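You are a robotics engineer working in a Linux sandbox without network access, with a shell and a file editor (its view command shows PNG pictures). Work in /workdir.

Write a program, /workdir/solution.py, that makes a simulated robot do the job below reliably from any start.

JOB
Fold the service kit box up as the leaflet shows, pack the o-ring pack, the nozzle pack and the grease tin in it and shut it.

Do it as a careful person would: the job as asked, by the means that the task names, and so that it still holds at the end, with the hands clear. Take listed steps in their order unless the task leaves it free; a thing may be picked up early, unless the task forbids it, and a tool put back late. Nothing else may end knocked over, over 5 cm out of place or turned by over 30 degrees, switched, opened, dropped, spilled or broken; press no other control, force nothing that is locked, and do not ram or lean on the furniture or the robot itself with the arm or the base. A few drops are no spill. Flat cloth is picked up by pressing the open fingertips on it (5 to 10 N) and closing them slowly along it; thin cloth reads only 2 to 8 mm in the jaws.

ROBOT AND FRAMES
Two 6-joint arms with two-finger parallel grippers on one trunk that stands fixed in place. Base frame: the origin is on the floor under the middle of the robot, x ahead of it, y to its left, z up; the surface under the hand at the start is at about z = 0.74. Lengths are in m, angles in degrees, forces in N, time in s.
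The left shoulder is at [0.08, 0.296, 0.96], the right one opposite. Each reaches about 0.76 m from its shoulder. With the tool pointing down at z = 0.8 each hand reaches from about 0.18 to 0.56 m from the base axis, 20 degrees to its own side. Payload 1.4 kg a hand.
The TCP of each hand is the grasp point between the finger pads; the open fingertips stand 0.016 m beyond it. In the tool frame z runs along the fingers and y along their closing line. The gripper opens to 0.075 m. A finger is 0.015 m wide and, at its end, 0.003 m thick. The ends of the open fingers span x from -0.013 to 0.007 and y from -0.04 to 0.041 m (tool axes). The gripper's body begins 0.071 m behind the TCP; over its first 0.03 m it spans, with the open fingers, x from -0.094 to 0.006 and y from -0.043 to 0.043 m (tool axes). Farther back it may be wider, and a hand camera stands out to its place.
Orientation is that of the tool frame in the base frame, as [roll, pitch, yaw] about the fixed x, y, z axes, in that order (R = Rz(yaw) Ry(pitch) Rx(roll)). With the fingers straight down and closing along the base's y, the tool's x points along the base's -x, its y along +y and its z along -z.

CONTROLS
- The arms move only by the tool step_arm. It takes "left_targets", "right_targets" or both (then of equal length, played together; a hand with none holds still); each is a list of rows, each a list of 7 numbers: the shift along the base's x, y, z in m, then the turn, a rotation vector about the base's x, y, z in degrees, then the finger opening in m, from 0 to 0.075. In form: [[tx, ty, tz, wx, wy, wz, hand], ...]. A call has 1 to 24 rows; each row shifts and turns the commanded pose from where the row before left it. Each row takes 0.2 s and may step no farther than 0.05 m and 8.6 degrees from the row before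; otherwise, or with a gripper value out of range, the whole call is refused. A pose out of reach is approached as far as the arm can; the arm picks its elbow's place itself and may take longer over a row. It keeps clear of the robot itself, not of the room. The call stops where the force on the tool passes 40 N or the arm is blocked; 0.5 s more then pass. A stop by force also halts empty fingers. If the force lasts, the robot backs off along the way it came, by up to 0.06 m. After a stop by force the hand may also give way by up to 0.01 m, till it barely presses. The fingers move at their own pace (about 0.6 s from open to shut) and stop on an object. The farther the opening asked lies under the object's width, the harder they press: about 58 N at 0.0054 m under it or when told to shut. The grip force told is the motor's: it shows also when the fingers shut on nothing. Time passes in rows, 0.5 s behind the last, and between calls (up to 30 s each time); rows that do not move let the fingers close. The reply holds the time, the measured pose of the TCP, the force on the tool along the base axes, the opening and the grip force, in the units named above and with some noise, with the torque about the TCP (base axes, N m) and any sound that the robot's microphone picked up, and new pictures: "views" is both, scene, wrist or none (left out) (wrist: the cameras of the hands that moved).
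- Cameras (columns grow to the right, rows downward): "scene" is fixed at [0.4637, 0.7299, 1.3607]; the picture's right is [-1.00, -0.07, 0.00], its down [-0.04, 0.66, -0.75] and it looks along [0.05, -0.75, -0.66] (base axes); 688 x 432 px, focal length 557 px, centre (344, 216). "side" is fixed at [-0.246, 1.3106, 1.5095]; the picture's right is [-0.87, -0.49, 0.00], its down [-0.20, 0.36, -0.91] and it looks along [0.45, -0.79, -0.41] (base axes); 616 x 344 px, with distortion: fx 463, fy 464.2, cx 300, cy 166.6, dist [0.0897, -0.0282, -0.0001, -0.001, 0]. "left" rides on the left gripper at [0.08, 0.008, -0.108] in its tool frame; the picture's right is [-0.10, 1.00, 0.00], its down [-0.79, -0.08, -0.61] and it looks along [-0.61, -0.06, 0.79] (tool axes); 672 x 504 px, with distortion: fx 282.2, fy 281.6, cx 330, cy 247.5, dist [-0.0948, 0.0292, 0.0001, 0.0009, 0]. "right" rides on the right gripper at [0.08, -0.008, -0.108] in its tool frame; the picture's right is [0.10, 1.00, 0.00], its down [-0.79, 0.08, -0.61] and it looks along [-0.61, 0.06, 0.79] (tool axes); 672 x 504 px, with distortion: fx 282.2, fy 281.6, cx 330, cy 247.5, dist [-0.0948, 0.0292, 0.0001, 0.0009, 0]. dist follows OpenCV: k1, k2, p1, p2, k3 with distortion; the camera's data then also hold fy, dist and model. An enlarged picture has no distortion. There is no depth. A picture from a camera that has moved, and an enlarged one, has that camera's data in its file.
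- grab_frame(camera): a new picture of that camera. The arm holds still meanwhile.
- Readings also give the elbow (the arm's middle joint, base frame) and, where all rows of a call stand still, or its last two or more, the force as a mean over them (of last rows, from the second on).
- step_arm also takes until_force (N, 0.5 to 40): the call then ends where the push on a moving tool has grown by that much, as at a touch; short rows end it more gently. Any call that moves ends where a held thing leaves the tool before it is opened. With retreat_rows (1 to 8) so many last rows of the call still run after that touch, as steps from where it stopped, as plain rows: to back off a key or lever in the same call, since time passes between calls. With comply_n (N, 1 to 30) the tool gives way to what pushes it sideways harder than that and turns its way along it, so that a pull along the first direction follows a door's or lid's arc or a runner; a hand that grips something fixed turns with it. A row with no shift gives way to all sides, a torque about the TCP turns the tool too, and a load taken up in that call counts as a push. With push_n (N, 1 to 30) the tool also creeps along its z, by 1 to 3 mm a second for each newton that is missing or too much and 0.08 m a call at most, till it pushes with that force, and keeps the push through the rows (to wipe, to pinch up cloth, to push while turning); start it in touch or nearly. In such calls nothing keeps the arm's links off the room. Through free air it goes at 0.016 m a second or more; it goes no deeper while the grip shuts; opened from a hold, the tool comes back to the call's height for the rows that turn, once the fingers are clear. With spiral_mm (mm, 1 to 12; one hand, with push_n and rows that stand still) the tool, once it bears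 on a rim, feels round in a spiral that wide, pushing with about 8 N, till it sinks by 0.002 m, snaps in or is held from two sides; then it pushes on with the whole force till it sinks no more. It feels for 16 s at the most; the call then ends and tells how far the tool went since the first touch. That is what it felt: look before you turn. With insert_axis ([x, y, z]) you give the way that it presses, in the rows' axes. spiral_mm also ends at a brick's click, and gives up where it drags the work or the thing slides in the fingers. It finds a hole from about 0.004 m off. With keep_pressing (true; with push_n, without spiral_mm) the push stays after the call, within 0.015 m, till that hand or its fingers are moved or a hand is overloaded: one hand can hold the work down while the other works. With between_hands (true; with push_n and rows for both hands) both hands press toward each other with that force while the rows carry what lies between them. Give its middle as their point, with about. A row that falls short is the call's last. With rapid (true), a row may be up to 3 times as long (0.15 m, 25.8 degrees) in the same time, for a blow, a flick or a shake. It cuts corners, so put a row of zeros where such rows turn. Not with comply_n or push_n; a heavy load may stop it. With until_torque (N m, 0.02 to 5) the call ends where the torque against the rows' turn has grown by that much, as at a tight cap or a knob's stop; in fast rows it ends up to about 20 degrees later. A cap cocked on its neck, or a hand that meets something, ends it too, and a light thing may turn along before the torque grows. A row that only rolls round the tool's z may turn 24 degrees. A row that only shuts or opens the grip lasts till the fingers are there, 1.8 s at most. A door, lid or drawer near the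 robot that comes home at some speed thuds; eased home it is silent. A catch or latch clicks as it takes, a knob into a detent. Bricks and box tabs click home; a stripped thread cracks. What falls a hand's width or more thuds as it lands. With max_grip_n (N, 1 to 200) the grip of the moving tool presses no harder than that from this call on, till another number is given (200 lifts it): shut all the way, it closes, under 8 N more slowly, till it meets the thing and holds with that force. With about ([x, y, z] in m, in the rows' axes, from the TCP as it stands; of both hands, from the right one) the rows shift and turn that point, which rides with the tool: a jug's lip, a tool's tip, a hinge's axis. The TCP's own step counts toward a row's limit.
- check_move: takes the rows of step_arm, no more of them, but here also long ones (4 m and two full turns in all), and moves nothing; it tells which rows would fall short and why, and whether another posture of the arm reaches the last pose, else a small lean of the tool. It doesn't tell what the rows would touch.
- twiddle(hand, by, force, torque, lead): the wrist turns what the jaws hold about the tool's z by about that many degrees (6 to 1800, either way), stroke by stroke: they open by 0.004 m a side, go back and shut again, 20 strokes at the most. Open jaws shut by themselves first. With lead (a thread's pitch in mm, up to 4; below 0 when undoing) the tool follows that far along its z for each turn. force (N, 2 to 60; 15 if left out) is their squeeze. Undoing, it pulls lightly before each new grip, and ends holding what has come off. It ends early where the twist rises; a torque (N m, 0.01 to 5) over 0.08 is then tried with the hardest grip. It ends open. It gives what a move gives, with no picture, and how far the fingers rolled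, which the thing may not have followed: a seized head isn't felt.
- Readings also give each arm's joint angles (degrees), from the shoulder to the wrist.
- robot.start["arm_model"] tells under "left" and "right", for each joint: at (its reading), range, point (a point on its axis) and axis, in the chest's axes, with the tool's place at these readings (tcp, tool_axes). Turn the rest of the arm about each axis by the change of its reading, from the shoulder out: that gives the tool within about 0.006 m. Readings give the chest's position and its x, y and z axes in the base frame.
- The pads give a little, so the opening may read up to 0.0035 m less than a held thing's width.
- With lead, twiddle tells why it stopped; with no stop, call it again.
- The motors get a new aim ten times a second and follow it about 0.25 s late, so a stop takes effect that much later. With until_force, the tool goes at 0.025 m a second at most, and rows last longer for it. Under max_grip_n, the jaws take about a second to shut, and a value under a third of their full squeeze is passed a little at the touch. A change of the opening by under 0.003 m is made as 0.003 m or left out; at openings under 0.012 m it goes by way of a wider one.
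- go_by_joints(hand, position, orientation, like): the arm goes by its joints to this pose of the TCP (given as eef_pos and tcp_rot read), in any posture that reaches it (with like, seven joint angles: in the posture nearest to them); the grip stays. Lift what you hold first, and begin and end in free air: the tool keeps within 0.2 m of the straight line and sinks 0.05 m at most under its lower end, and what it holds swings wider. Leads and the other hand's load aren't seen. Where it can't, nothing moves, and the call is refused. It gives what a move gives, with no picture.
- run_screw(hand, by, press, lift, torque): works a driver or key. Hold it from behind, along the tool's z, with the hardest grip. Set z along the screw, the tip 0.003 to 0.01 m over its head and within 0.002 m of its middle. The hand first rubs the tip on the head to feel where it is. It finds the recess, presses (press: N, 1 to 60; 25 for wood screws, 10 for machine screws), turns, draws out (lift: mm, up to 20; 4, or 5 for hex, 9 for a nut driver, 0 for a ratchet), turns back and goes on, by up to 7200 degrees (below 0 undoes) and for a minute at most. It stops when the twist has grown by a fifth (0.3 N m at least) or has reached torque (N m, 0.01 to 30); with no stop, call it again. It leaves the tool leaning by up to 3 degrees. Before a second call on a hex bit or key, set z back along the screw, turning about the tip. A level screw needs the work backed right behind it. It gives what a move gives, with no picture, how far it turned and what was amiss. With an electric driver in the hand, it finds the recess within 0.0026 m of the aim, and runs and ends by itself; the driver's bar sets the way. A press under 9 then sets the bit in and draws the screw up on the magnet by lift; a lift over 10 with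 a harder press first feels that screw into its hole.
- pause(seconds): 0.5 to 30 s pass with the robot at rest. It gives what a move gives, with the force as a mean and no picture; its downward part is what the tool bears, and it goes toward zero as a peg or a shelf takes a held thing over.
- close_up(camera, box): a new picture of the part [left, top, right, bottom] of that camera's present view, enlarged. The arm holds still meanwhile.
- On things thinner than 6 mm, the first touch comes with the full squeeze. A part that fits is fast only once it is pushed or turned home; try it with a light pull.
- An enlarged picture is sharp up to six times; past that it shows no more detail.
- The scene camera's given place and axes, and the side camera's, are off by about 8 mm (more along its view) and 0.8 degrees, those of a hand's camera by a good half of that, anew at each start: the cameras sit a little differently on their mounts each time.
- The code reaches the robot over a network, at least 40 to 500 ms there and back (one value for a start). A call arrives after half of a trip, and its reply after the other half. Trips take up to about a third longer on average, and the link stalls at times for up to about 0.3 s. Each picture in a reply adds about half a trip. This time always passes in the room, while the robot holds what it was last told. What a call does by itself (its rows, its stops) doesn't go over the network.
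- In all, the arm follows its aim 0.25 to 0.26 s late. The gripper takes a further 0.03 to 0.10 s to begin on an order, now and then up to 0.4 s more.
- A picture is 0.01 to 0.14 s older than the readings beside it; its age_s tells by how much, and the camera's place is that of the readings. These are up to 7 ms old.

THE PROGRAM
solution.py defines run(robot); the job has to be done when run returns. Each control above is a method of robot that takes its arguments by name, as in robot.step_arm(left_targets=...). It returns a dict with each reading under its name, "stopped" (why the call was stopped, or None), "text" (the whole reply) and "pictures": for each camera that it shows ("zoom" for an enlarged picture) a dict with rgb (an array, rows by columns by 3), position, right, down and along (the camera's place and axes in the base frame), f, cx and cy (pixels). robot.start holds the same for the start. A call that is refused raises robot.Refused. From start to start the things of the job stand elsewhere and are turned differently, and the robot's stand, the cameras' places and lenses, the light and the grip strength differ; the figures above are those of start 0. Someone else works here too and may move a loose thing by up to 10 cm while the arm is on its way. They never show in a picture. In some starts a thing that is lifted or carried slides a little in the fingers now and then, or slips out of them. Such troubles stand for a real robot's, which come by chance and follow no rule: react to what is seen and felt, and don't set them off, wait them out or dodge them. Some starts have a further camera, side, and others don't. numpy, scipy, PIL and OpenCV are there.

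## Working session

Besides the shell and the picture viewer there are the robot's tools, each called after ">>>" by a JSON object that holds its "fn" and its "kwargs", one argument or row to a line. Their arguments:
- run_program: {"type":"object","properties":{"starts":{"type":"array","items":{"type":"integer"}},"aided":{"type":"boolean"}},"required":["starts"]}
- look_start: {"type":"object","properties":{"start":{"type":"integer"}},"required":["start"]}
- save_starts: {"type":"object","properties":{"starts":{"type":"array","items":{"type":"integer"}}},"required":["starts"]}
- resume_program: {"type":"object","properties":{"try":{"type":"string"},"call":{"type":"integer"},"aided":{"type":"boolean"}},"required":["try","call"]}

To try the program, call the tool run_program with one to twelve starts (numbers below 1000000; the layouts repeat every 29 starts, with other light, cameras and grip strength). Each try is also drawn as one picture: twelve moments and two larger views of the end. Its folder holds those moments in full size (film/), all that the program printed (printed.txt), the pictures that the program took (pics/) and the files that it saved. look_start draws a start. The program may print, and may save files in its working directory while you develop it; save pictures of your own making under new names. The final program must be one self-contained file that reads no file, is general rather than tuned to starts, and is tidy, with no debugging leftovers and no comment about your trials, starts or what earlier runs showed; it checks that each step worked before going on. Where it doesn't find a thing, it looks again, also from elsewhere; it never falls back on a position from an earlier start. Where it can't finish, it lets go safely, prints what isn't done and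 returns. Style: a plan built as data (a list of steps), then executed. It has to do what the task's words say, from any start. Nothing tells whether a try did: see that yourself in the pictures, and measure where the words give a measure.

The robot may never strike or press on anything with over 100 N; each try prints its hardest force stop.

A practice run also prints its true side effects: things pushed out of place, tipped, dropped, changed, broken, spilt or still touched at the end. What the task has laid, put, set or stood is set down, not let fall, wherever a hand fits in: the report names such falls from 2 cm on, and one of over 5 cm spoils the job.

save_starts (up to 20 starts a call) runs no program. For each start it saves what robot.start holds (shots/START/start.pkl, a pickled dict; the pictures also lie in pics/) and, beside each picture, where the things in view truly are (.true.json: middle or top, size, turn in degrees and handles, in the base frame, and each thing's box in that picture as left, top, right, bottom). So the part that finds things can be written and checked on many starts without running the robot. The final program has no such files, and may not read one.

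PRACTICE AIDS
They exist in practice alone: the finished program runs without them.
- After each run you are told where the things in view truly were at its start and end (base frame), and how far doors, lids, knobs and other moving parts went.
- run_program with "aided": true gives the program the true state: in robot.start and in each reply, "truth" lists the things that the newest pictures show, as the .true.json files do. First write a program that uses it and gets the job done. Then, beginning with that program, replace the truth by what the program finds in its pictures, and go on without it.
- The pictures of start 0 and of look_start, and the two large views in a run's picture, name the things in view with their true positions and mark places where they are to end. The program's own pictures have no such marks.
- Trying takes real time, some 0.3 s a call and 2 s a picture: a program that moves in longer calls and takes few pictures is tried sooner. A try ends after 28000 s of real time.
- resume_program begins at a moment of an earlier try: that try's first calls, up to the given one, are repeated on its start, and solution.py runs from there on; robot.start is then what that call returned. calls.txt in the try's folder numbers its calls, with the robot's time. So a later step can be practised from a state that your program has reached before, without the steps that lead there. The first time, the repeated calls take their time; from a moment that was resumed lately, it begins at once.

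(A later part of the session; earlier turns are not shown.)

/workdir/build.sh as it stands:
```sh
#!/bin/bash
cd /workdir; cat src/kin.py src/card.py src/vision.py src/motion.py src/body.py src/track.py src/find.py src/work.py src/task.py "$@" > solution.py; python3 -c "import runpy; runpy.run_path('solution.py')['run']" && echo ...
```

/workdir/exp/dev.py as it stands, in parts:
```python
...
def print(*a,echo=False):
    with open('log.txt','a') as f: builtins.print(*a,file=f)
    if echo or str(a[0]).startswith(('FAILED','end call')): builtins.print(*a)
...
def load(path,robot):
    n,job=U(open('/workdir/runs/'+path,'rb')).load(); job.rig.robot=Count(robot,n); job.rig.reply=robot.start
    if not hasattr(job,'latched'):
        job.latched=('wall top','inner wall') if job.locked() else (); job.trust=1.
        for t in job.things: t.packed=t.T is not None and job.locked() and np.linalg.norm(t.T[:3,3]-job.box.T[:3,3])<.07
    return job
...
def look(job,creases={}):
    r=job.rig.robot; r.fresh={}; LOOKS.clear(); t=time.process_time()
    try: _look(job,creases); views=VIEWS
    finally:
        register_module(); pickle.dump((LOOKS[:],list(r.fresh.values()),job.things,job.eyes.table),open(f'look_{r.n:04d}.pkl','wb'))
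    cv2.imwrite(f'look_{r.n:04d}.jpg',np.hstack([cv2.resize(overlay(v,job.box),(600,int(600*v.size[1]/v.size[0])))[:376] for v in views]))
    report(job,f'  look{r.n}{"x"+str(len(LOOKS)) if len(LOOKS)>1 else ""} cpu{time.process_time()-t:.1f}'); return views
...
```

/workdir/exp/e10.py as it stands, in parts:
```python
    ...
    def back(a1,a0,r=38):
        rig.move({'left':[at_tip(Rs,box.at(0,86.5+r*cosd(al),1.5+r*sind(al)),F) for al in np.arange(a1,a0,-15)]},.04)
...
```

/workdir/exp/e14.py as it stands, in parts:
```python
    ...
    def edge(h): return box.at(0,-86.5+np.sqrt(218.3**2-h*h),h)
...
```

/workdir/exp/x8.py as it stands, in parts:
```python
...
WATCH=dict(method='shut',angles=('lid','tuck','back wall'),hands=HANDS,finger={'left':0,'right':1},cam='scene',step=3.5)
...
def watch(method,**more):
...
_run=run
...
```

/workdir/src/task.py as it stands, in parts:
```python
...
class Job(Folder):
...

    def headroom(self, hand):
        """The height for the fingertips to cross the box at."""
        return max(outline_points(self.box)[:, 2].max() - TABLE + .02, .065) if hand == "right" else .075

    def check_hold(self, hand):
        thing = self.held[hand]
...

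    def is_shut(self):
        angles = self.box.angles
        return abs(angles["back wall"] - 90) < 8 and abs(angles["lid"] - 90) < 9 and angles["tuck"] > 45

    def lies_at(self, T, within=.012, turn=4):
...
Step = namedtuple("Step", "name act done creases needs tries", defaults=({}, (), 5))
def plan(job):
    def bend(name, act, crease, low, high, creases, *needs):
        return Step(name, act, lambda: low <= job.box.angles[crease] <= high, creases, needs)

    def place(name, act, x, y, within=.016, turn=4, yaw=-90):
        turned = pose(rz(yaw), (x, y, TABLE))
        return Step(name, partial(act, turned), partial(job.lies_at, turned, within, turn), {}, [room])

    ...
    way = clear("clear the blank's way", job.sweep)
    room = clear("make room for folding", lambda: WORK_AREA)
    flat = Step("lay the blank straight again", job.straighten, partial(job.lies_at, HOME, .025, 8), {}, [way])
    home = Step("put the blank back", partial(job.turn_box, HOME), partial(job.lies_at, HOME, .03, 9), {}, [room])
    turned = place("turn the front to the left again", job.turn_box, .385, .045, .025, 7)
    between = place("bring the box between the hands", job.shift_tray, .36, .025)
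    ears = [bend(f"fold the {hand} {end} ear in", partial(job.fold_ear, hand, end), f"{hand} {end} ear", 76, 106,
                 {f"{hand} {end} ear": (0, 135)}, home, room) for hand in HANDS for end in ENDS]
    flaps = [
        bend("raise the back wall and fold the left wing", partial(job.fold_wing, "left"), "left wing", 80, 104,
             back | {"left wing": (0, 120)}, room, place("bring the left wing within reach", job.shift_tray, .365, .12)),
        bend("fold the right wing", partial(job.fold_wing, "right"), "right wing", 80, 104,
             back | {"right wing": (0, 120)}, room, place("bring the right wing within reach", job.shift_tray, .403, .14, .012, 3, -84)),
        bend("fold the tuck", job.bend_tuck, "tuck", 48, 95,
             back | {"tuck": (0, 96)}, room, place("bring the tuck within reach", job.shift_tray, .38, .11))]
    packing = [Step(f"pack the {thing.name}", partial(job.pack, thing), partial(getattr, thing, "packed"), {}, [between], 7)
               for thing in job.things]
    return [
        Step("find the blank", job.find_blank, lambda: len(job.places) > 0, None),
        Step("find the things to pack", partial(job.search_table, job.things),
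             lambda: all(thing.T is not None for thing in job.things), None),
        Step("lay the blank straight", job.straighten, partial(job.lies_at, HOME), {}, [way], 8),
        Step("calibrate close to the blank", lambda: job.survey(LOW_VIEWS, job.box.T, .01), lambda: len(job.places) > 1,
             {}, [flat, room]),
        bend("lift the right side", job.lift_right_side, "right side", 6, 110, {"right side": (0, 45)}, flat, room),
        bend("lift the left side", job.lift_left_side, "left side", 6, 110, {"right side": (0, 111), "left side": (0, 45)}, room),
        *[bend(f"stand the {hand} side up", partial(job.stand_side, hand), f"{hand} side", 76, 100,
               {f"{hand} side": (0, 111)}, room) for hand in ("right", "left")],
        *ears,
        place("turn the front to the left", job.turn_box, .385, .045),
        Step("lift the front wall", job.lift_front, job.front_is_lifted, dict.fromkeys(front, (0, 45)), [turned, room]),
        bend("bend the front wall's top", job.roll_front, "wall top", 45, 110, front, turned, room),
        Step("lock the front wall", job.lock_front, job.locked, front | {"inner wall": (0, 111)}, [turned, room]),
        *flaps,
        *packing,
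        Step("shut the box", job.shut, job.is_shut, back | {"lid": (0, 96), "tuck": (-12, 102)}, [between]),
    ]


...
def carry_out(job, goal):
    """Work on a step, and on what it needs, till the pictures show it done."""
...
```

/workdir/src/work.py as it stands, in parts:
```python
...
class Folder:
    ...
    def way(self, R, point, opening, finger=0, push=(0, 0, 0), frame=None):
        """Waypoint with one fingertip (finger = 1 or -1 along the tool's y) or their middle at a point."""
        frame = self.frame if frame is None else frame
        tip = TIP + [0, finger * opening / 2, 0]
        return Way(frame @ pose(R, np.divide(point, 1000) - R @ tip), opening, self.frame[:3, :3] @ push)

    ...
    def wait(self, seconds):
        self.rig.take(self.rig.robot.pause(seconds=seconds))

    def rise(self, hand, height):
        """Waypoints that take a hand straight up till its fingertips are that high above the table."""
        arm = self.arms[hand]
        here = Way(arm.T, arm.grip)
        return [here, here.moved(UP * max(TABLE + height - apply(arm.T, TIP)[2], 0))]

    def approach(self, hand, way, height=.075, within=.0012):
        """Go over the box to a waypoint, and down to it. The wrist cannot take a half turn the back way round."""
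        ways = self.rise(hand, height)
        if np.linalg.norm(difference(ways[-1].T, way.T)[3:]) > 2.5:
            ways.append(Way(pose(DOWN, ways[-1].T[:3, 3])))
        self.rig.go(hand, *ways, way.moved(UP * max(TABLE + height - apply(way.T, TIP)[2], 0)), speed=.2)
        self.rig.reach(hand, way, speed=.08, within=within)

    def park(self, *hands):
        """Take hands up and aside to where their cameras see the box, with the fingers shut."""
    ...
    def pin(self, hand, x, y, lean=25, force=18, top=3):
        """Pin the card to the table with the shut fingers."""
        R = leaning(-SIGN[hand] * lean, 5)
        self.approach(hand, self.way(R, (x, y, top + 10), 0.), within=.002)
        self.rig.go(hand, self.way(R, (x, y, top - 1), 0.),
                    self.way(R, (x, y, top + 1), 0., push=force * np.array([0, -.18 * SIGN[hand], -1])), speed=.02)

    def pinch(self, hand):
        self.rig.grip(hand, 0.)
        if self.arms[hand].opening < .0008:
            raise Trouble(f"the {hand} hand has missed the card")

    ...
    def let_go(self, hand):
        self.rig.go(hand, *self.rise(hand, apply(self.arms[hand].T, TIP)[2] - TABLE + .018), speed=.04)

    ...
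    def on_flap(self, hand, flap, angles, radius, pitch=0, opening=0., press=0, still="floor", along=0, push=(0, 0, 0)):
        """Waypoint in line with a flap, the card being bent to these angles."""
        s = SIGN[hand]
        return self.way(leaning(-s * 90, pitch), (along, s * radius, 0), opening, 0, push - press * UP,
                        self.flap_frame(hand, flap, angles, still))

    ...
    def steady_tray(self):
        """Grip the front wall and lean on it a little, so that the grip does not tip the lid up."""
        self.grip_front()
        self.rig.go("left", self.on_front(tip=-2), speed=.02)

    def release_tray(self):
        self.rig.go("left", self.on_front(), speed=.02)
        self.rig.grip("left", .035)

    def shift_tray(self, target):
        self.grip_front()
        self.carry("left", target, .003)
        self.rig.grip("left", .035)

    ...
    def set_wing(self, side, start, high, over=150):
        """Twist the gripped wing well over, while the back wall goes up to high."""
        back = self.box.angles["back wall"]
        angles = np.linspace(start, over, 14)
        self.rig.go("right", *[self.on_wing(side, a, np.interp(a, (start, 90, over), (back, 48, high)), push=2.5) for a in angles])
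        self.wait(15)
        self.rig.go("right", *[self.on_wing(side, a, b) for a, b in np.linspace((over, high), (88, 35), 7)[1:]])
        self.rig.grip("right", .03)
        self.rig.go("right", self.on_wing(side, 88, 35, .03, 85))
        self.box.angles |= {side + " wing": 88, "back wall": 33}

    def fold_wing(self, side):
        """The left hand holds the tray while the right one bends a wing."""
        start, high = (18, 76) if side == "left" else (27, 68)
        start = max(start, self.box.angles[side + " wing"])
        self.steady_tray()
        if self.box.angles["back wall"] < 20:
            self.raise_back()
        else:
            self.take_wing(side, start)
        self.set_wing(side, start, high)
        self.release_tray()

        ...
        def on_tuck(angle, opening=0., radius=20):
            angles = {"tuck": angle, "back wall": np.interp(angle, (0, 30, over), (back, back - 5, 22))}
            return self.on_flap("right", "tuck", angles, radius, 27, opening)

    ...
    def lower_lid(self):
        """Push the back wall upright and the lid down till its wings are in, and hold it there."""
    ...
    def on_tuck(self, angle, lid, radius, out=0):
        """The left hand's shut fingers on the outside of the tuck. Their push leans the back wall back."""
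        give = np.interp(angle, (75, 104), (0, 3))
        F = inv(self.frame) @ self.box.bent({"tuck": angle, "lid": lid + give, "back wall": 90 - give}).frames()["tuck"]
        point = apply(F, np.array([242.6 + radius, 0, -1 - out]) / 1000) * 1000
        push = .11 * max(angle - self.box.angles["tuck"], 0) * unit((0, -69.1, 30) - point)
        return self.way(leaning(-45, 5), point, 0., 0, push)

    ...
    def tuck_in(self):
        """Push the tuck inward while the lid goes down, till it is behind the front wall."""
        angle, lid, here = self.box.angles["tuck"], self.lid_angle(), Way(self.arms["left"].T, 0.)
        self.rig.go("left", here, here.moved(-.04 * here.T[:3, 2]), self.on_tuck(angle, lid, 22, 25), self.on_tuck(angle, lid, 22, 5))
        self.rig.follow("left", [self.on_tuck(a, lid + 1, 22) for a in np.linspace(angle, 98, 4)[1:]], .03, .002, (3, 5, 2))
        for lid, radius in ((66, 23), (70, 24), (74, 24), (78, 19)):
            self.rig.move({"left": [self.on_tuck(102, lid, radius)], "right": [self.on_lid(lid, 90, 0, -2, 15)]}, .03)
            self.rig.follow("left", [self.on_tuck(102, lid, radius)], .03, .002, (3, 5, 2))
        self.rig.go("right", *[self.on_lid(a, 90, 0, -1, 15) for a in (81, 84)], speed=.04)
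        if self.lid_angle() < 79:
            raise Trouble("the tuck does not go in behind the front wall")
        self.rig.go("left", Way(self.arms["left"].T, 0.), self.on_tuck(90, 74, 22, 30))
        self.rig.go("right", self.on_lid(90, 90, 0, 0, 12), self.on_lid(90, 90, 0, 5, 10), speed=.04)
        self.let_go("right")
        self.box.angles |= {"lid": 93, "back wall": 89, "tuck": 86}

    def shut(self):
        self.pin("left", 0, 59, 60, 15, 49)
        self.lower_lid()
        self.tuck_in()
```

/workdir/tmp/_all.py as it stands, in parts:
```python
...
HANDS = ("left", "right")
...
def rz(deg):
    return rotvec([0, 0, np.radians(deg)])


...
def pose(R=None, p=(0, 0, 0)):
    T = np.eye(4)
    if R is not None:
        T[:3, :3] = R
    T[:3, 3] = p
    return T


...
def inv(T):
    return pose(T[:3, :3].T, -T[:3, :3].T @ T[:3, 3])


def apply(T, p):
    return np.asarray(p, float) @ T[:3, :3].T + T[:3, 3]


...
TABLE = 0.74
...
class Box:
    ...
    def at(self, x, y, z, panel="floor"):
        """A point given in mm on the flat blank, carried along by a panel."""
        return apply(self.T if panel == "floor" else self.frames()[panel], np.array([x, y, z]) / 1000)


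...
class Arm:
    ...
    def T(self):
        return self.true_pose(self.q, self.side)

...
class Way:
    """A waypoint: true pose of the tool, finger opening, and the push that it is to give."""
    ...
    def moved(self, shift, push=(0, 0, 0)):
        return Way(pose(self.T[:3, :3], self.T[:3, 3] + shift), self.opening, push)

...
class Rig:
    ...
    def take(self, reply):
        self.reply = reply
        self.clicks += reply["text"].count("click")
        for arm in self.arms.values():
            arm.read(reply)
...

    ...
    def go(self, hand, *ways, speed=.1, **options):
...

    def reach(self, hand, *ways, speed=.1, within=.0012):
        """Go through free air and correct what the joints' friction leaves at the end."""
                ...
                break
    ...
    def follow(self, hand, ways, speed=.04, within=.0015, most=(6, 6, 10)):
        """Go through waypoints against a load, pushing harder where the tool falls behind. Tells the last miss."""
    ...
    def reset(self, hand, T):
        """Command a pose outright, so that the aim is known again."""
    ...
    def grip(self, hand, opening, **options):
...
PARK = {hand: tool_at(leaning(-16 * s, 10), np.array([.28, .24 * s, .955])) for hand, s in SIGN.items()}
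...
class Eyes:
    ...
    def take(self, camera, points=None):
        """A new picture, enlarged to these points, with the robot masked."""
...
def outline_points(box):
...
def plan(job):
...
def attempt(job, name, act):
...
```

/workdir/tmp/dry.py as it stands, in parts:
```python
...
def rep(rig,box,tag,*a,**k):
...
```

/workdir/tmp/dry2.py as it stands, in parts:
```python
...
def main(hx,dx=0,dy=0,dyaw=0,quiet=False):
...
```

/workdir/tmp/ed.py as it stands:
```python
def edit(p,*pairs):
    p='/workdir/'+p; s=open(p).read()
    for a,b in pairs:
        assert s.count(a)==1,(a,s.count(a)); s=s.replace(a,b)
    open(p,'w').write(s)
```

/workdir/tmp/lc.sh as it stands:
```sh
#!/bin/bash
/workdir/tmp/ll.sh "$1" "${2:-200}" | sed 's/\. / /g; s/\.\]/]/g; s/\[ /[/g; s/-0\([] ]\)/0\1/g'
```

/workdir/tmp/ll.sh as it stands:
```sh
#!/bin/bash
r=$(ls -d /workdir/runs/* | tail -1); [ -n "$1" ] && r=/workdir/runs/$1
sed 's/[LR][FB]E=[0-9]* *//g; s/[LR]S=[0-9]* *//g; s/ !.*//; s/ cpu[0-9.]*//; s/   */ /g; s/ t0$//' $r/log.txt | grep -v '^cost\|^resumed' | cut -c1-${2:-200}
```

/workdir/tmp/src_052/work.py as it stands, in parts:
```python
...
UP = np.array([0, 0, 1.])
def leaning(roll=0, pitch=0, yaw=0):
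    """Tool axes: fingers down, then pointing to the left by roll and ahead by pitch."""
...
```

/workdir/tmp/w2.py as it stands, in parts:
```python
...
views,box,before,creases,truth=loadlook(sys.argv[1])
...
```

```bash
cd /workdir/tmp && python3 - <<'E'
from ed import edit
edit('src/work.py',
('''        """Push the tuck inward while the lid goes down, till it is behind the front wall."""
''','''        """Push the tuck inward while the lid goes down, till it is behind the front wall.

        The fingertip tends to slide toward the crease, so it starts near the edge.
        """
'''),
('''self.on_tuck(angle, lid, 22, 25), self.on_tuck(angle, lid, 22, 5))
        self.rig.follow("left", [self.on_tuck(a, lid + 1, 22) for a in np.linspace(angle, 98, 4)[1:]], .03, .002, (3, 5, 2))
        for lid, radius in ((66, 23), (70, 24), (74, 24), (78, 19)):''',
'''self.on_tuck(angle, lid, 30, 25), self.on_tuck(angle, lid, 30, 5))
        bending = [self.on_tuck(a, lid + 1, radius) for a, radius in np.linspace((angle, 30), (98, 26), 5)]
        self.rig.go("left", *bending, speed=.03)
        self.rig.follow("left", bending[-1:], .03, .002, (3, 5, 2))
        for lid, radius in ((66, 25), (70, 25), (74, 24), (78, 19)):'''),
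('''        self.lower_lid()
        self.tuck_in()''','''        self.lower_lid()
        self.tuck_in()

    def press_lid(self):
        """Press a lid that has stopped short down by its front."""
        _, y, z = apply(inv(self.frame), self.box.at(225, 0, 0, "lid")) * 1000
        self.approach("left", self.way(leaning(-15, 5), (0, y, z + 12), 0.), within=.002)
        self.rig.follow("left", [self.way(leaning(-15, 5), (0, 42, 46), 0., 0, -2 * UP)], .03, .002, (2, 2, 6))
        self.let_go("left")
        self.box.angles |= {"lid": 93, "back wall": 89, "tuck": 86}'''))
edit('src/task.py',
('''    def is_shut(self):
        angles = self.box.angles
        return abs(angles["back wall"] - 90) < 8 and abs(angles["lid"] - 90) < 9 and angles["tuck"] > 45
''','''    def is_shut(self, within):
        """Whether the tuck is in and the lid is level within so many degrees."""
        angles = self.box.angles
        return angles["back wall"] > 80 and angles["back wall"] + angles["lid"] > 180 - within and angles["tuck"] > 45
'''),
('''               for thing in job.things]
''','''               for thing in job.things]
    lid = back | {"lid": (0, 96), "tuck": (-12, 102)}
    shut = Step("shut the box", job.shut, partial(job.is_shut, 16), lid, [between])
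'''),
('''        Step("shut the box", job.shut, job.is_shut, back | {"lid": (0, 96), "tuck": (-12, 102)}, [between]),
''','''        shut,
        Step("press the lid home", job.press_lid, partial(job.is_shut, 3), lid, [shut], 3),
'''))
E
cd ..; cat > exp/x9.py <<'E'
_run2=run
def run(robot):
    global FROM
    t=robot.start['time_s']
    if t>2000: FROM='095_start39/ck_23.pkl'; _run(robot)
    else:
        FROM='095_start39/ck_22.pkl'; watch('tuck_in',angles=('back wall','lid','tuck'),step=2.); _run2(robot)
E
./build.sh exp/dev.py exp/x8.py exp/x9.py; cd tmp; ONLY=22 python3 dry2.py .375 2>&1 | tail -4 | cut -c1-200
```

```text
built
18 fold the tuck 26s 
22 shut the box 57s arms=35(f+/f+) table=21(rightrail) joint right=9(4) aims=24(f+/f+)
time 728.0000000000032
[[655.0, -64.0], [655.0, 64.0], [483.0, 220.0], [388.0, 225.0], [306.0, 209.0], [243.0, 159.0], [209.0, 109.0], [197.0, 79.0], [189.0, 16.0], [199.0, -48.0], [266.0, -176.0], [311.0, -244.0], [441.0, 
```

>>> {"fn": "resume_program", "kwargs": {
  "try": "095_start39",
  "call": 778,
  "aided": true
}}

```text
start 39: the program ran to its end; ended at 1749 s after 61 calls; force stops 0; side effects: none; picture: runs/102_start39/film.png
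truly, at the start (base frame, m): service kit box middle [0.311, 0.046, 0.741], turned -85.0 degrees; o-ring pack middle [0.32, 0.302, 0.749], turned 101.0 degrees; service kit box inside top [0.313, 0.046, 0.743], turned -85.0 degrees; nozzle pack middle [0.584, -0.092, 0.749], turned -125.0 degrees; grease tin middle [0.448, -0.156, 0.749], turned -160.0 degrees; adjusting knob middle [0.405, -0.47, 0.853], turned -90.0 degrees; service kit box left side middle [0.301, 0.155, 0.741], turned to 0.0 degrees (shut 90.0, open 0.0); service kit box left front ear middle [0.207, 0.146, 0.741], turned to -0.0 degrees (shut 90.0, open 0.0); service kit box left back ear middle [0.392, 0.163, 0.741], turned to 0.0 degrees (shut 90.0, open 0.0); scrap dish middle [0.285, -0.62, 0.752], turned -90.0 degrees; service kit box front wall middle [0.22, 0.037, 0.741], turned to -0.0 degrees (shut 90.0, open 0.0); service kit box back wall middle [0.403, 0.054, 0.741], turned to -0.0 degrees (shut 90.0, open 0.0); service kit box wall top middle [0.194, 0.035, 0.741], turned to -0.0 degrees (shut 90.0, open 0.0); service kit box inner wall middle [0.169, 0.033, 0.741], turned to 0.0 degrees (shut 90.0, open 0.0); service kit box left lid wing middle [0.483, 0.161, 0.741], turned to 0.0 degrees (shut 90.0, open 0.0); service kit box lid middle [0.489, 0.062, 0.741], turned to -0.0 degrees (shut 90.0, open 0.0)
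truly, at the end (base frame, m): service kit box middle [0.354, 0.024, 0.741], turned 179.0 degrees; o-ring pack middle [0.386, 0.048, 0.752], turned 179.0 degrees; service kit box inside top [0.354, 0.022, 0.743], turned 179.0 degrees; nozzle pack middle [0.374, -0.008, 0.752], turned 179.0 degrees; grease tin middle [0.309, 0.022, 0.752], turned -159.0 degrees; service kit box lid middle [0.354, 0.016, 0.787], turned to 92.8 degrees (shut 90.0, open 0.0); service kit box wall top middle [0.355, 0.09, 0.787], turned to 87.2 degrees (shut 90.0, open 0.0); service kit box front wall middle [0.355, 0.093, 0.764], turned to 89.3 degrees (shut 90.0, open 0.0); service kit box lid flap middle [0.355, 0.081, 0.769], turned to 86.7 degrees (shut 90.0, open 0.0); service kit box inner wall middle [0.355, 0.086, 0.765], turned to 91.8 degrees (shut 90.0, open 0.0); service kit box back wall middle [0.354, -0.047, 0.764], turned to 87.2 degrees (shut 90.0, open 0.0); service kit box right front ear middle [0.297, 0.09, 0.764], turned to 89.6 degrees (shut 90.0, open 0.0); service kit box right back ear middle [0.293, -0.042, 0.764], turned to 89.4 degrees (shut 90.0, open 0.0); service kit box left back ear middle [0.415, -0.043, 0.764], turned to 89.4 degrees (shut 90.0, open 0.0); service kit box right lid wing middle [0.272, 0.02, 0.77], turned to 87.8 degrees (shut 90.0, open 0.0); service kit box left lid wing middle [0.437, 0.018, 0.77], turned to 87.9 degrees (shut 90.0, open 0.0)
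truly, parts that move: service kit box left side turns from 90 (shut) to 0 (open) degrees: 0 at the start, 0 to 89 on the way, 89 at the end; service kit box left front ear turns from 90 (shut) to 0 (open) degrees: -0 at the start, -0 to -0 on the way, -0 at the end; service kit box left back ear turns from 90 (shut) to 0 (open) degrees: 0 at the start, 0 to 92.9 on the way, 89.4 at the end; service kit box front wall turns from 90 (shut) to 0 (open) degrees: -0 at the start, -0 to 89.5 on the way, 89.3 at the end; service kit box back wall turns from 90 (shut) to 0 (open) degrees: -0 at the start, -0 to 90.7 on the way, 87.2 at the end; service kit box wall top turns from 90 (shut) to 0 (open) degrees: -0 at the start, -0 to 87.2 on the way, 87.2 at the end; service kit box inner wall turns from 90 (shut) to 0 (open) degrees: 0 at the start, 0 to 93.2 on the way, 91.8 at the end; service kit box left lid wing turns from 90 (shut) to 0 (open) degrees: 0 at the start, 0 to 88 on the way, 87.9 at the end
resumed 095_start39/ck_22.pkl
```

>>> {"fn": "resume_program", "kwargs": {
  "try": "095_start39",
  "call": 959,
  "aided": true
}}

```text
start 39: the program ran to its end; ended at 2065 s after 11 calls; force stops 0; side effects: none; picture: runs/103_start39/film.png
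truly, at the start (base frame, m): service kit box middle [0.311, 0.046, 0.741], turned -85.0 degrees; o-ring pack middle [0.32, 0.302, 0.749], turned 101.0 degrees; service kit box inside top [0.313, 0.046, 0.743], turned -85.0 degrees; nozzle pack middle [0.584, -0.092, 0.749], turned -125.0 degrees; grease tin middle [0.448, -0.156, 0.749], turned -160.0 degrees; adjusting knob middle [0.405, -0.47, 0.853], turned -90.0 degrees; service kit box left side middle [0.301, 0.155, 0.741], turned to 0.0 degrees (shut 90.0, open 0.0); service kit box left front ear middle [0.207, 0.146, 0.741], turned to -0.0 degrees (shut 90.0, open 0.0); service kit box left back ear middle [0.392, 0.163, 0.741], turned to 0.0 degrees (shut 90.0, open 0.0); scrap dish middle [0.285, -0.62, 0.752], turned -90.0 degrees; service kit box front wall middle [0.22, 0.037, 0.741], turned to -0.0 degrees (shut 90.0, open 0.0); service kit box back wall middle [0.403, 0.054, 0.741], turned to -0.0 degrees (shut 90.0, open 0.0); service kit box wall top middle [0.194, 0.035, 0.741], turned to -0.0 degrees (shut 90.0, open 0.0); service kit box inner wall middle [0.169, 0.033, 0.741], turned to 0.0 degrees (shut 90.0, open 0.0); service kit box left lid wing middle [0.483, 0.161, 0.741], turned to 0.0 degrees (shut 90.0, open 0.0); service kit box lid middle [0.489, 0.062, 0.741], turned to -0.0 degrees (shut 90.0, open 0.0)
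truly, at the end (base frame, m): service kit box middle [0.356, 0.038, 0.741], turned 180.0 degrees; grease tin middle [0.309, 0.032, 0.752], turned -159.0 degrees; service kit box wall top middle [0.356, 0.104, 0.787], turned to 89.5 degrees (shut 90.0, open 0.0); service kit box right front ear middle [0.298, 0.104, 0.764], turned to 89.6 degrees (shut 90.0, open 0.0); service kit box front wall middle [0.356, 0.107, 0.764], turned to 89.3 degrees (shut 90.0, open 0.0); service kit box lid flap middle [0.356, 0.095, 0.768], turned to 86.7 degrees (shut 90.0, open 0.0); service kit box inner wall middle [0.356, 0.1, 0.764], turned to 89.6 degrees (shut 90.0, open 0.0); adjusting knob middle [0.405, -0.47, 0.853], turned -90.0 degrees; service kit box right lid wing middle [0.273, 0.034, 0.77], turned to 87.6 degrees (shut 90.0, open 0.0); service kit box right side middle [0.269, 0.038, 0.764], turned to 89.4 degrees (shut 90.0, open 0.0); service kit box lid middle [0.356, 0.031, 0.786], turned to 92.8 degrees (shut 90.0, open 0.0); service kit box right back ear middle [0.294, -0.028, 0.764], turned to 89.3 degrees (shut 90.0, open 0.0); service kit box back wall middle [0.355, -0.033, 0.764], turned to 87.2 degrees (shut 90.0, open 0.0); service kit box left lid wing middle [0.438, 0.033, 0.77], turned to 87.6 degrees (shut 90.0, open 0.0); service kit box left side middle [0.442, 0.037, 0.764], turned to 89.4 degrees (shut 90.0, open 0.0); scrap dish middle [0.285, -0.62, 0.752], turned -90.0 degrees
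truly, parts that move: service kit box left side turns from 90 (shut) to 0 (open) degrees: 0 at the start, 0 to 89.4 on the way, 89.4 at the end; service kit box left front ear turns from 90 (shut) to 0 (open) degrees: -0 at the start, -0 to 89.6 on the way, 89.6 at the end; service kit box left back ear turns from 90 (shut) to 0 (open) degrees: 0 at the start, 0 to 0 on the way, 0 at the end; service kit box front wall turns from 90 (shut) to 0 (open) degrees: -0 at the start, -0 to 90 on the way, 89.3 at the end; service kit box back wall turns from 90 (shut) to 0 (open) degrees: -0 at the start, -0 to 90.7 on the way, 87.2 at the end; service kit box wall top turns from 90 (shut) to 0 (open) degrees: -0 at the start, -0 to 89.5 on the way, 89.5 at the end; service kit box inner wall turns from 90 (shut) to 0 (open) degrees: 0 at the start, 0 to 89.6 on the way, 89.6 at the end; service kit box left lid wing turns from 90 (shut) to 0 (open) degrees: 0 at the start, 0 to 87.6 on the way, 87.6 at the end
resumed 095_start39/ck_23.pkl
end call 969 real13
```

```bash
cd /workdir; cat runs/102_start39/log.txt | sed 's/\. / /g; s/\.\]/]/g; s/\[ */[/g; s/  */ /g' | cut -c1-150; tmp/lc.sh 103_start39
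```

```text
resumed 095_start39/ck_22.pkl
[22] shut the box call 778 real0
801 l[-5 72 106] r[-1 -7 87] BW=91 L=57 T=58 b[-6 -10 1] -1 t0
803 l[-4 52 86] r[-1 -7 87] BW=91 L=57 T=104 b[-6 -9 1] -1 t0
807 l[-1 51 88] r[-1 -7 87] BW=91 L=57 T=105 b[-6 -9 1] -1 t0
809 l[-4 54 74] r[0 -2 79] BW=91 L=64 T=108 b[-6 -9 1] -1 t0
811 l[-2 53 72] r[0 -2 79] BW=91 L=64 T=110 b[-6 -9 1] -1 t0
815 l[-2 54 65] r[1 0 75] BW=91 L=68 T=112 b[-6 -8 1] -1 t0
821 l[-1 54 58] r[1 3 70] BW=91 L=72 T=114 b[-6 -8 1] -1 t0
827 l[-1 56 53] r[1 5 66] BW=91 L=75 T=114 b[-6 -7 1] -1 t0
833 l[-1 59 51] r[1 8 58] BW=91 L=82 T=114 b[-6 -7 1] -1 t0
835 l[-1 84 74] r[1 8 57] BW=91 L=83 T=96 b[-6 -7 1] -1 t0
837 l[-1 84 74] r[1 10 45] BW=91 L=92 T=88 b[-6 -7 1] -1 t0
839 l[-1 84 75] r[-1 11 63] BW=87 L=93 T=87 b[-6 -6 1] -1 t0
[23] press the lid home call 959 real0
 look969 t2059 trust0.86 box[360.9 48.6] -88.4 FW=90 WT=87 IW=92 BW=87 L=92 T=86 LW=89 RW=86 || off[-4.9 -10.6] -1.6 true: IW=90
end call 969 real13
```

```bash
cd /workdir; cat > exp/x9.py <<'E'
def run(robot):
    job=load('095_start39/ck_22.pkl',robot); job.rig.take(robot.start)
    for h,a in job.arms.items():
        job.rig.reset(h, Way(PARK[h]).moved(np.array([.01, 0, -.015])).T); job.rig.go(h, Way(PARK[h], 0.))
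    steps=plan(job); job.box.angles|={'lid':54,'back wall':49,'tuck':28}; job.box.T[1,3]+=.008; job.look(steps[22].creases)
    WATCH.update(angles=('back wall','lid','tuck'),step=4.)
    ON[0]=job; attempt(job,'shut',job.shut); ON[0]=None; job.look(steps[22].creases)
E
./build.sh exp/dev.py exp/x8.py exp/x9.py
```

```text
built
```

>>> {"fn": "resume_program", "kwargs": {
  "try": "095_start39",
  "call": 838,
  "aided": true
}}

```text
start 39: the program ran to its end; ended at 1872 s after 52 calls; force stops 0; side effects: none; picture: runs/104_start39/film.png
truly, at the start (base frame, m): service kit box middle [0.311, 0.046, 0.741], turned -85.0 degrees; o-ring pack middle [0.32, 0.302, 0.749], turned 101.0 degrees; service kit box inside top [0.313, 0.046, 0.743], turned -85.0 degrees; nozzle pack middle [0.584, -0.092, 0.749], turned -125.0 degrees; grease tin middle [0.448, -0.156, 0.749], turned -160.0 degrees; adjusting knob middle [0.405, -0.47, 0.853], turned -90.0 degrees; service kit box left side middle [0.301, 0.155, 0.741], turned to 0.0 degrees (shut 90.0, open 0.0); service kit box left front ear middle [0.207, 0.146, 0.741], turned to -0.0 degrees (shut 90.0, open 0.0); service kit box left back ear middle [0.392, 0.163, 0.741], turned to 0.0 degrees (shut 90.0, open 0.0); scrap dish middle [0.285, -0.62, 0.752], turned -90.0 degrees; service kit box front wall middle [0.22, 0.037, 0.741], turned to -0.0 degrees (shut 90.0, open 0.0); service kit box back wall middle [0.403, 0.054, 0.741], turned to -0.0 degrees (shut 90.0, open 0.0); service kit box wall top middle [0.194, 0.035, 0.741], turned to -0.0 degrees (shut 90.0, open 0.0); service kit box inner wall middle [0.169, 0.033, 0.741], turned to 0.0 degrees (shut 90.0, open 0.0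); service kit box left lid wing middle [0.483, 0.161, 0.741], turned to 0.0 degrees (shut 90.0, open 0.0); service kit box lid middle [0.489, 0.062, 0.741], turned to -0.0 degrees (shut 90.0, open 0.0)
truly, at the end (base frame, m): service kit box middle [0.356, 0.055, 0.741], turned -178.0 degrees; service kit box inside top [0.356, 0.053, 0.743], turned -178.0 degrees; grease tin middle [0.309, 0.044, 0.752], turned -158.0 degrees; service kit box wall top middle [0.353, 0.121, 0.787], turned to 90.6 degrees (shut 90.0, open 0.0); service kit box right front ear middle [0.296, 0.119, 0.764], turned to 89.6 degrees (shut 90.0, open 0.0); service kit box front wall middle [0.353, 0.124, 0.764], turned to 89.4 degrees (shut 90.0, open 0.0); service kit box inner wall middle [0.353, 0.117, 0.764], turned to 88.5 degrees (shut 90.0, open 0.0); service kit box lid flap middle [0.357, 0.001, 0.914], turned to 29.6 degrees (shut 90.0, open 0.0); service kit box right lid wing middle [0.275, -0.012, 0.838], turned to 88.2 degrees (shut 90.0, open 0.0); service kit box right side middle [0.269, 0.052, 0.764], turned to 90.9 degrees (shut 90.0, open 0.0); service kit box lid middle [0.358, -0.027, 0.839], turned to 51.8 degrees (shut 90.0, open 0.0); adjusting knob middle [0.405, -0.47, 0.853], turned -90.0 degrees; service kit box right back ear middle [0.297, -0.013, 0.764], turned to 90.7 degrees (shut 90.0, open 0.0); service kit box left lid wing middle [0.441, -0.007, 0.838], turned to 86.3 degrees (shut 90.0, open 0.0); service kit box back wall middle [0.358, -0.028, 0.759], turned to 52.0 degrees (shut 90.0, open 0.0); scrap dish middle [0.285, -0.62, 0.752], turned -90.0 degrees
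truly, parts that move: service kit box left side turns from 90 (shut) to 0 (open) degrees: 0 at the start, 0 to 89.5 on the way, 89.5 at the end; service kit box left front ear turns from 90 (shut) to 0 (open) degrees: -0 at the start, -0 to 89.6 on the way, 89.6 at the end; service kit box left back ear turns from 90 (shut) to 0 (open) degrees: 0 at the start, 0 to 88.4 on the way, 88.4 at the end; service kit box front wall turns from 90 (shut) to 0 (open) degrees: -0 at the start, -0 to 90.5 on the way, 89.4 at the end; service kit box back wall turns from 90 (shut) to 0 (open) degrees: -0 at the start, -0 to 90.7 on the way, 52 at the end; service kit box wall top turns from 90 (shut) to 0 (open) degrees: -0 at the start, -0 to 90.6 on the way, 90.6 at the end; service kit box inner wall turns from 90 (shut) to 0 (open) degrees: 0 at the start, 0 to 91.8 on the way, 88.5 at the end; service kit box left lid wing turns from 90 (shut) to 0 (open) degrees: 0 at the start, 0 to 87.9 on the way, 86.3 at the end
```

```bash
cd /workdir; tmp/lc.sh 104_start39 150
```

```text
 look792x3 t1811 trust0.78 box[359.5 35.9] -88.7 FW=92 WT=87 IW=93 BW=49 L=54 T=28 LW=89 RW=88 || off[-5.5 -11.9] -1.9 true: L=52 FW=89 BW=52
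794 l[-1 59 75] r[-107 -345 229] BW=52 L=52 T=30 b[-6 -12 1] -2
796 l[-3 59 58] r[-107 -345 229] BW=52 L=52 T=30 b[-6 -12 1] -2
802 l[-1 60 46] r[-107 -345 230] BW=52 L=52 T=30 b[-6 -12 1] -2
804 l[-1 60 46] r[-25 -151 130] BW=52 L=52 T=30 b[-6 -12 1] -2
806 l[-1 60 46] r[-25 -152 113] BW=52 L=52 T=30 b[-6 -12 1] -2
808 l[-1 60 46] r[-21 -152 117] BW=52 L=52 T=30 b[-6 -12 1] -2
810 l[-1 60 46] r[4 -81 115] BW=54 L=52 T=30 b[-6 -12 1] -2
812 l[-1 66 37] r[10 2 118] BW=69 L=60 T=30 b[-4 18 1] 0
816 l[-1 65 37] r[9 10 115] BW=75 L=59 T=30 b[-4 19 1] 0
818 l[-1 65 37] r[7 11 106] BW=78 L=60 T=30 b[-4 19 1] 0
Trouble while trying to shut: the tray has slipped from under the left hand
825 l[-74 204 217] r[2 -6 134] BW=64 L=59 T=30 b[-4 19 1] 0
827 l[-74 204 217] r[-87 -275 215] BW=52 L=52 T=30 b[-4 19 1] 0
 look830 t1870 trust0.83 box[360.3 65.8] -86.2 FW=91 WT=87 IW=93 BW=50 L=54 T=28 LW=88 RW=88 || off[-4.3 -10.8] -2.1 true: WT=91 IW=88
```

```bash
cd /workdir/tmp && cat dry2.py | cut -c1-260
```

```text
"""Dry run of the folding steps: python dry2.py homex [dx dy dyaw]"""
import dry
from dry import *
SWEEP=[]; STAND=[]
_check=dry.check
def check2(rig):
    _check(rig)
    for a in rig.arms.values():
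        parts=arm_parts(a)
        for p in parts[:14]:
            s=hull(p)[1]; SWEEP.append(s[s[:,2]<TABLE+.024])
        s=np.vstack([hull(p)[1] for p in parts]); s=s[(s[:,2]<.875)&(s[:,0]>.33)]
        if len(s): note('stand',s[:,1].min()+.415,a.hand)
        s=np.vstack([hull(p)[1] for p in parts]); s=s[(s[:,2]<.772)]
        if len(s): note('shirt',.32-s[:,1].max(),a.hand)
        s=np.vstack([hull(p)[1] for p in parts]); note('leaf',(.643+(s[:,2]-.74)*.3-s[:,0]).min(),a.hand)
dry.check=check2
def main(hx,dx=0,dy=0,dyaw=0,quiet=False):
    n,job=U(open('/workdir/runs/054_start12/ck_5.pkl','rb')).load(); job.rig.robot=Robot()
    job.seen=dict.fromkeys(HINGES,0.); job.latched=(); [setattr(t,"packed",False) for t in job.things]; job.home=pose(None,(0,0,TABLE)); job.box=Box(pose(rz(dyaw),(hx+dx,dy,TABLE)))
    for a in job.arms.values(): a.aim_known=True
    def carry(self,hand,target,lift=.006):
        b0=self.box.T; _carry(self,hand,pose(target[:3,:3]@rz(dyaw),target[:3,3]+[dx,dy,0]),lift); m=pose(None,(.058,0,0)); d=difference(b0@m,self.box.T@m)
        for t in np.linspace(0,1,12): SWEEP.append(outline_points(Box(shifted(b0@m,d*t)@inv(m),self.box.angles)))
    A.Folder.carry=carry
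    for k,step in enumerate(plan(job)):
        if k<4 or step.done(): continue
        for need in step.needs:
            if need.name.startswith('bring') and not job.lies_at(need.act.args[0],.001) and not job.box.angles['lid']>50: need.act(); job.park(*HANDS)
        if step.name.startswith('pack'): continue
        t=getattr(A,'CLOCK',0); A.STEP=k
        if os.environ.get('ONLY') and str(k) not in os.environ['ONLY'].split(','): dry.check=lambda r:None; dry.SKIP=True
        else: dry.check=check2; dry.SKIP=False
        try: step.act(); job.park(*HANDS)
        except Trouble as e: print('TROUBLE',step.name,e,traceback.format_exc().split('\n')[3:7:2]); job.park(*HANDS)
        SWEEP.append(outline_points(job.box))
        if quiet:
            for key in [key for key,(v,w) in LOG.items() if v>(.004 if key[0]=='j' else .004) or key=='table']: del LOG[key]
        if LOG or not quiet: dry.rep(None,None,f'{k} {step.name} {A.CLOCK-t:.0f}s')
    return job
_carry=A.Folder.carry
if __name__=='__main__':
    job=main(*map(float,sys.argv[1:])); print('time',A.CLOCK); pickle.dump(dry.PAIRS,open('/workdir/tmp/pairs.pkl','wb'))
    P=np.vstack(SWEEP); P=P[P[:,2]<TABLE+.024]; h=cv2.convexHull(np.float32(P[:,:2]-job.home[:2,3])*1000)
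    print(cv2.approxPolyDP(h,4,True)[:,0].round().tolist())
```

```bash
cd /workdir/tmp && python3 - <<'E'
from ed import edit
edit('src/work.py',
('''    def approach(self, hand, way''','''    def headroom(self, hand):
        """The height for the fingertips to cross the box at."""
        return max(outline_points(self.box)[:, 2].max() - TABLE + .02, .065) if hand == "right" else .075

    def approach(self, hand, way'''),
('''        back = self.box.angles["back wall"]

        def on_tuck(angle, opening=0., radius=20):
            angles = {"tuck": angle, "back wall": np.interp(angle, (0, 30, over), (back, back - 5, 22))}
            return self.on_flap("right", "tuck", angles, radius, 27, opening)

        angle = self.box.angles["tuck"]
        self.steady_tray()
        self.approach("right", on_tuck(angle, .06, 55), .12, .004)
        self.rig.reach("right", on_tuck(angle, .06), within=.002)
        self.pinch("right")
        self.rig.go("right", *[on_tuck(a) for a in np.linspace(angle, over, 10)[1:]])
        self.wait(10)
        self.rig.go("right", *[self.on_flap("right", "tuck", {"tuck": a, "back wall": b}, 20, 27)
                               for a, b in np.linspace((over, 22), (60, back), 6)[1:]])
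        self.rig.grip("right", .03)
        self.box.angles["tuck"] = 60
        self.rig.go("right", self.on_flap("right", "tuck", {}, 55, 27, .03))
        self.release_tray()
''','''        creases = "tuck", "lid", "back wall"
        start = tuck, lid, back = [self.box.angles[name] for name in creases]
        begun, bent, rest = (tuck + 30, .7 * lid, back - 5), (over, 0, 22), (60, .6 * lid, back)

        def on_tuck(angles, opening=0., radius=20):
            return self.on_flap("right", "tuck", dict(zip(creases, angles)), radius, 27, opening)

        self.steady_tray()
        self.approach("right", on_tuck(start, .06, 55), self.headroom("right"), .004)
        self.rig.reach("right", on_tuck(start, .06), within=.002)
        self.pinch("right")
        self.rig.go("right", *map(on_tuck, [*np.linspace(start, begun, 4)[1:], *np.linspace(begun, bent, 7)[1:]]))
        self.wait(10)
        self.rig.go("right", *map(on_tuck, np.linspace(bent, rest, 6)[1:]))
        self.rig.grip("right", .03)
        self.rig.go("right", on_tuck(rest, .03, 55))
        self.box.angles |= zip(creases, rest)
        self.release_tray()

    def pin_front(self):
        self.pin("left", 0, 59, 60, 15, 49)

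    def open_lid(self):
        """Hold a lid that has not stayed shut out flat for a while, which gives its creases their spring back."""
        def bent(part):
            return {name: part * self.box.angles[name] for name in ("lid", "back wall")}

        def inside(part, out=0):
            crease, edge = (apply(inv(self.frame), self.box.bent(bent(part)).at(x, 0, 3, "tuck")) * 1000 for x in (243, 280))
            return self.way(leaning(0, 5), (0, max(crease[1], edge[1]) + 4 + out, max(min(crease[2], edge[2] - 20), 5)), 0.)

        self.pin_front()
        self.approach("right", inside(1, 12), self.headroom("right"), .003)
        self.rig.go("right", *map(inside, np.linspace(1, 0, 12)), speed=.08)
        self.wait(20)
        self.rig.go("right", *map(inside, np.linspace(0, .7, 8)[1:]), speed=.08)
        self.rig.go("right", *self.rise("right", .2))
        self.box.angles |= bent(.5)
'''),
('''    def shut(self):
        self.pin("left", 0, 59, 60, 15, 49)
''','''    def shut(self):
        self.pin_front()
'''))
edit('src/task.py',
('''    def headroom(self, hand):
        """The height for the fingertips to cross the box at."""
        return max(outline_points(self.box)[:, 2].max() - TABLE + .02, .065) if hand == "right" else .075

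''',''),
('''    flaps = [
''','''    wings = [
'''),
('''.012, 3, -84)),
        bend("fold the tuck", job.bend_tuck, "tuck", 48, 95,
             back | {"tuck": (0, 96)}, room, place("bring the tuck within reach", job.shift_tray, .38, .11))]
''','''.012, 3, -84))]
    tuck = bend("fold the tuck", job.bend_tuck, "tuck", 48, 95,
                back | {"tuck": (0, 96)}, room, place("bring the tuck within reach", job.shift_tray, .38, .11))
'''),
('''    shut = Step("shut the box", job.shut, partial(job.is_shut, 16), lid, [between])
''','''    opened = bend("open the lid again", job.open_lid, "lid", -15, 36, lid, between)
    shut = Step("shut the box", job.shut, partial(job.is_shut, 16), lid, [opened, tuck, between])
'''),
('''        *flaps,
''','''        *wings,
        tuck,
'''))
E
cd ..; cat > exp/x9.py <<'E'
def run(robot):
    job=load('095_start39/ck_22.pkl',robot); job.rig.take(robot.start)
    for h,a in job.arms.items():
        job.rig.reset(h, Way(PARK[h]).moved(np.array([.01, 0, -.015])).T); job.rig.go(h, Way(PARK[h], 0.))
    steps=plan(job); job.box.angles|={'lid':54,'back wall':49,'tuck':28}; job.box.T[1,3]+=.008; job.look(steps[22].creases)
    WATCH.update(angles=('back wall','lid','tuck'),step=30.)
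    ON[0]=job
    try: carry_out(job,steps[23])
    except Trouble as e: print('FAILED',e)
E
./build.sh exp/dev.py exp/x8.py exp/x9.py; cd tmp; ONLY=18,22 python3 dry2.py .375 2>&1 | tail -4 | cut -c1-200
cat > d5.py <<'E'
from dry2 import *
job=main(.375,quiet=True) if not os.path.exists('/workdir/tmp/job5.pkl') else None
dry.check=check2; dry.SKIP=False
for bw,l,t in ((50,54,28),(48,40,58),(52,52,70)):
    job.box.T=pose(rz(-90),(.36,.025,TABLE)); job.box.angles|={'back wall':bw,'lid':l,'tuck':t}
    for name,act in (('open',job.open_lid),('shift',lambda:job.shift_tray(pose(rz(-90),(.38,.11,TABLE)))),('tuck',job.bend_tuck))[:1+2*(t<48)]:
        try: act(); job.park(*HANDS)
        except Trouble as e: print('TROUBLE',e); job.park(*HANDS)
        dry.rep(None,None,f'{bw} {l} {t} {name}')
E
ONLY=99 python3 d5.py 2>&1 | tail -6
```

```text
built
18 fold the tuck 26s arms=36(body/wrist) aims=36(body/wrist)
22 shut the box 57s arms=35(f+/f+) table=21(rightrail) joint right=9(4) aims=24(f+/f+)
time 727.8000000000031
[[655.0, -64.0], [655.0, 64.0], [483.0, 220.0], [388.0, 225.0], [306.0, 209.0], [243.0, 159.0], [209.0, 109.0], [197.0, 79.0], [189.0, 16.0], [199.0, -48.0], [266.0, -176.0], [311.0, -244.0], [441.0, 
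50 54 28 open joint right=4(4)
50 54 28 shift 
50 54 28 tuck arms=36(body/wrist) aims=36(body/wrist)
48 40 58 open joint right=9(4)
52 52 70 open joint right=8(4)
```

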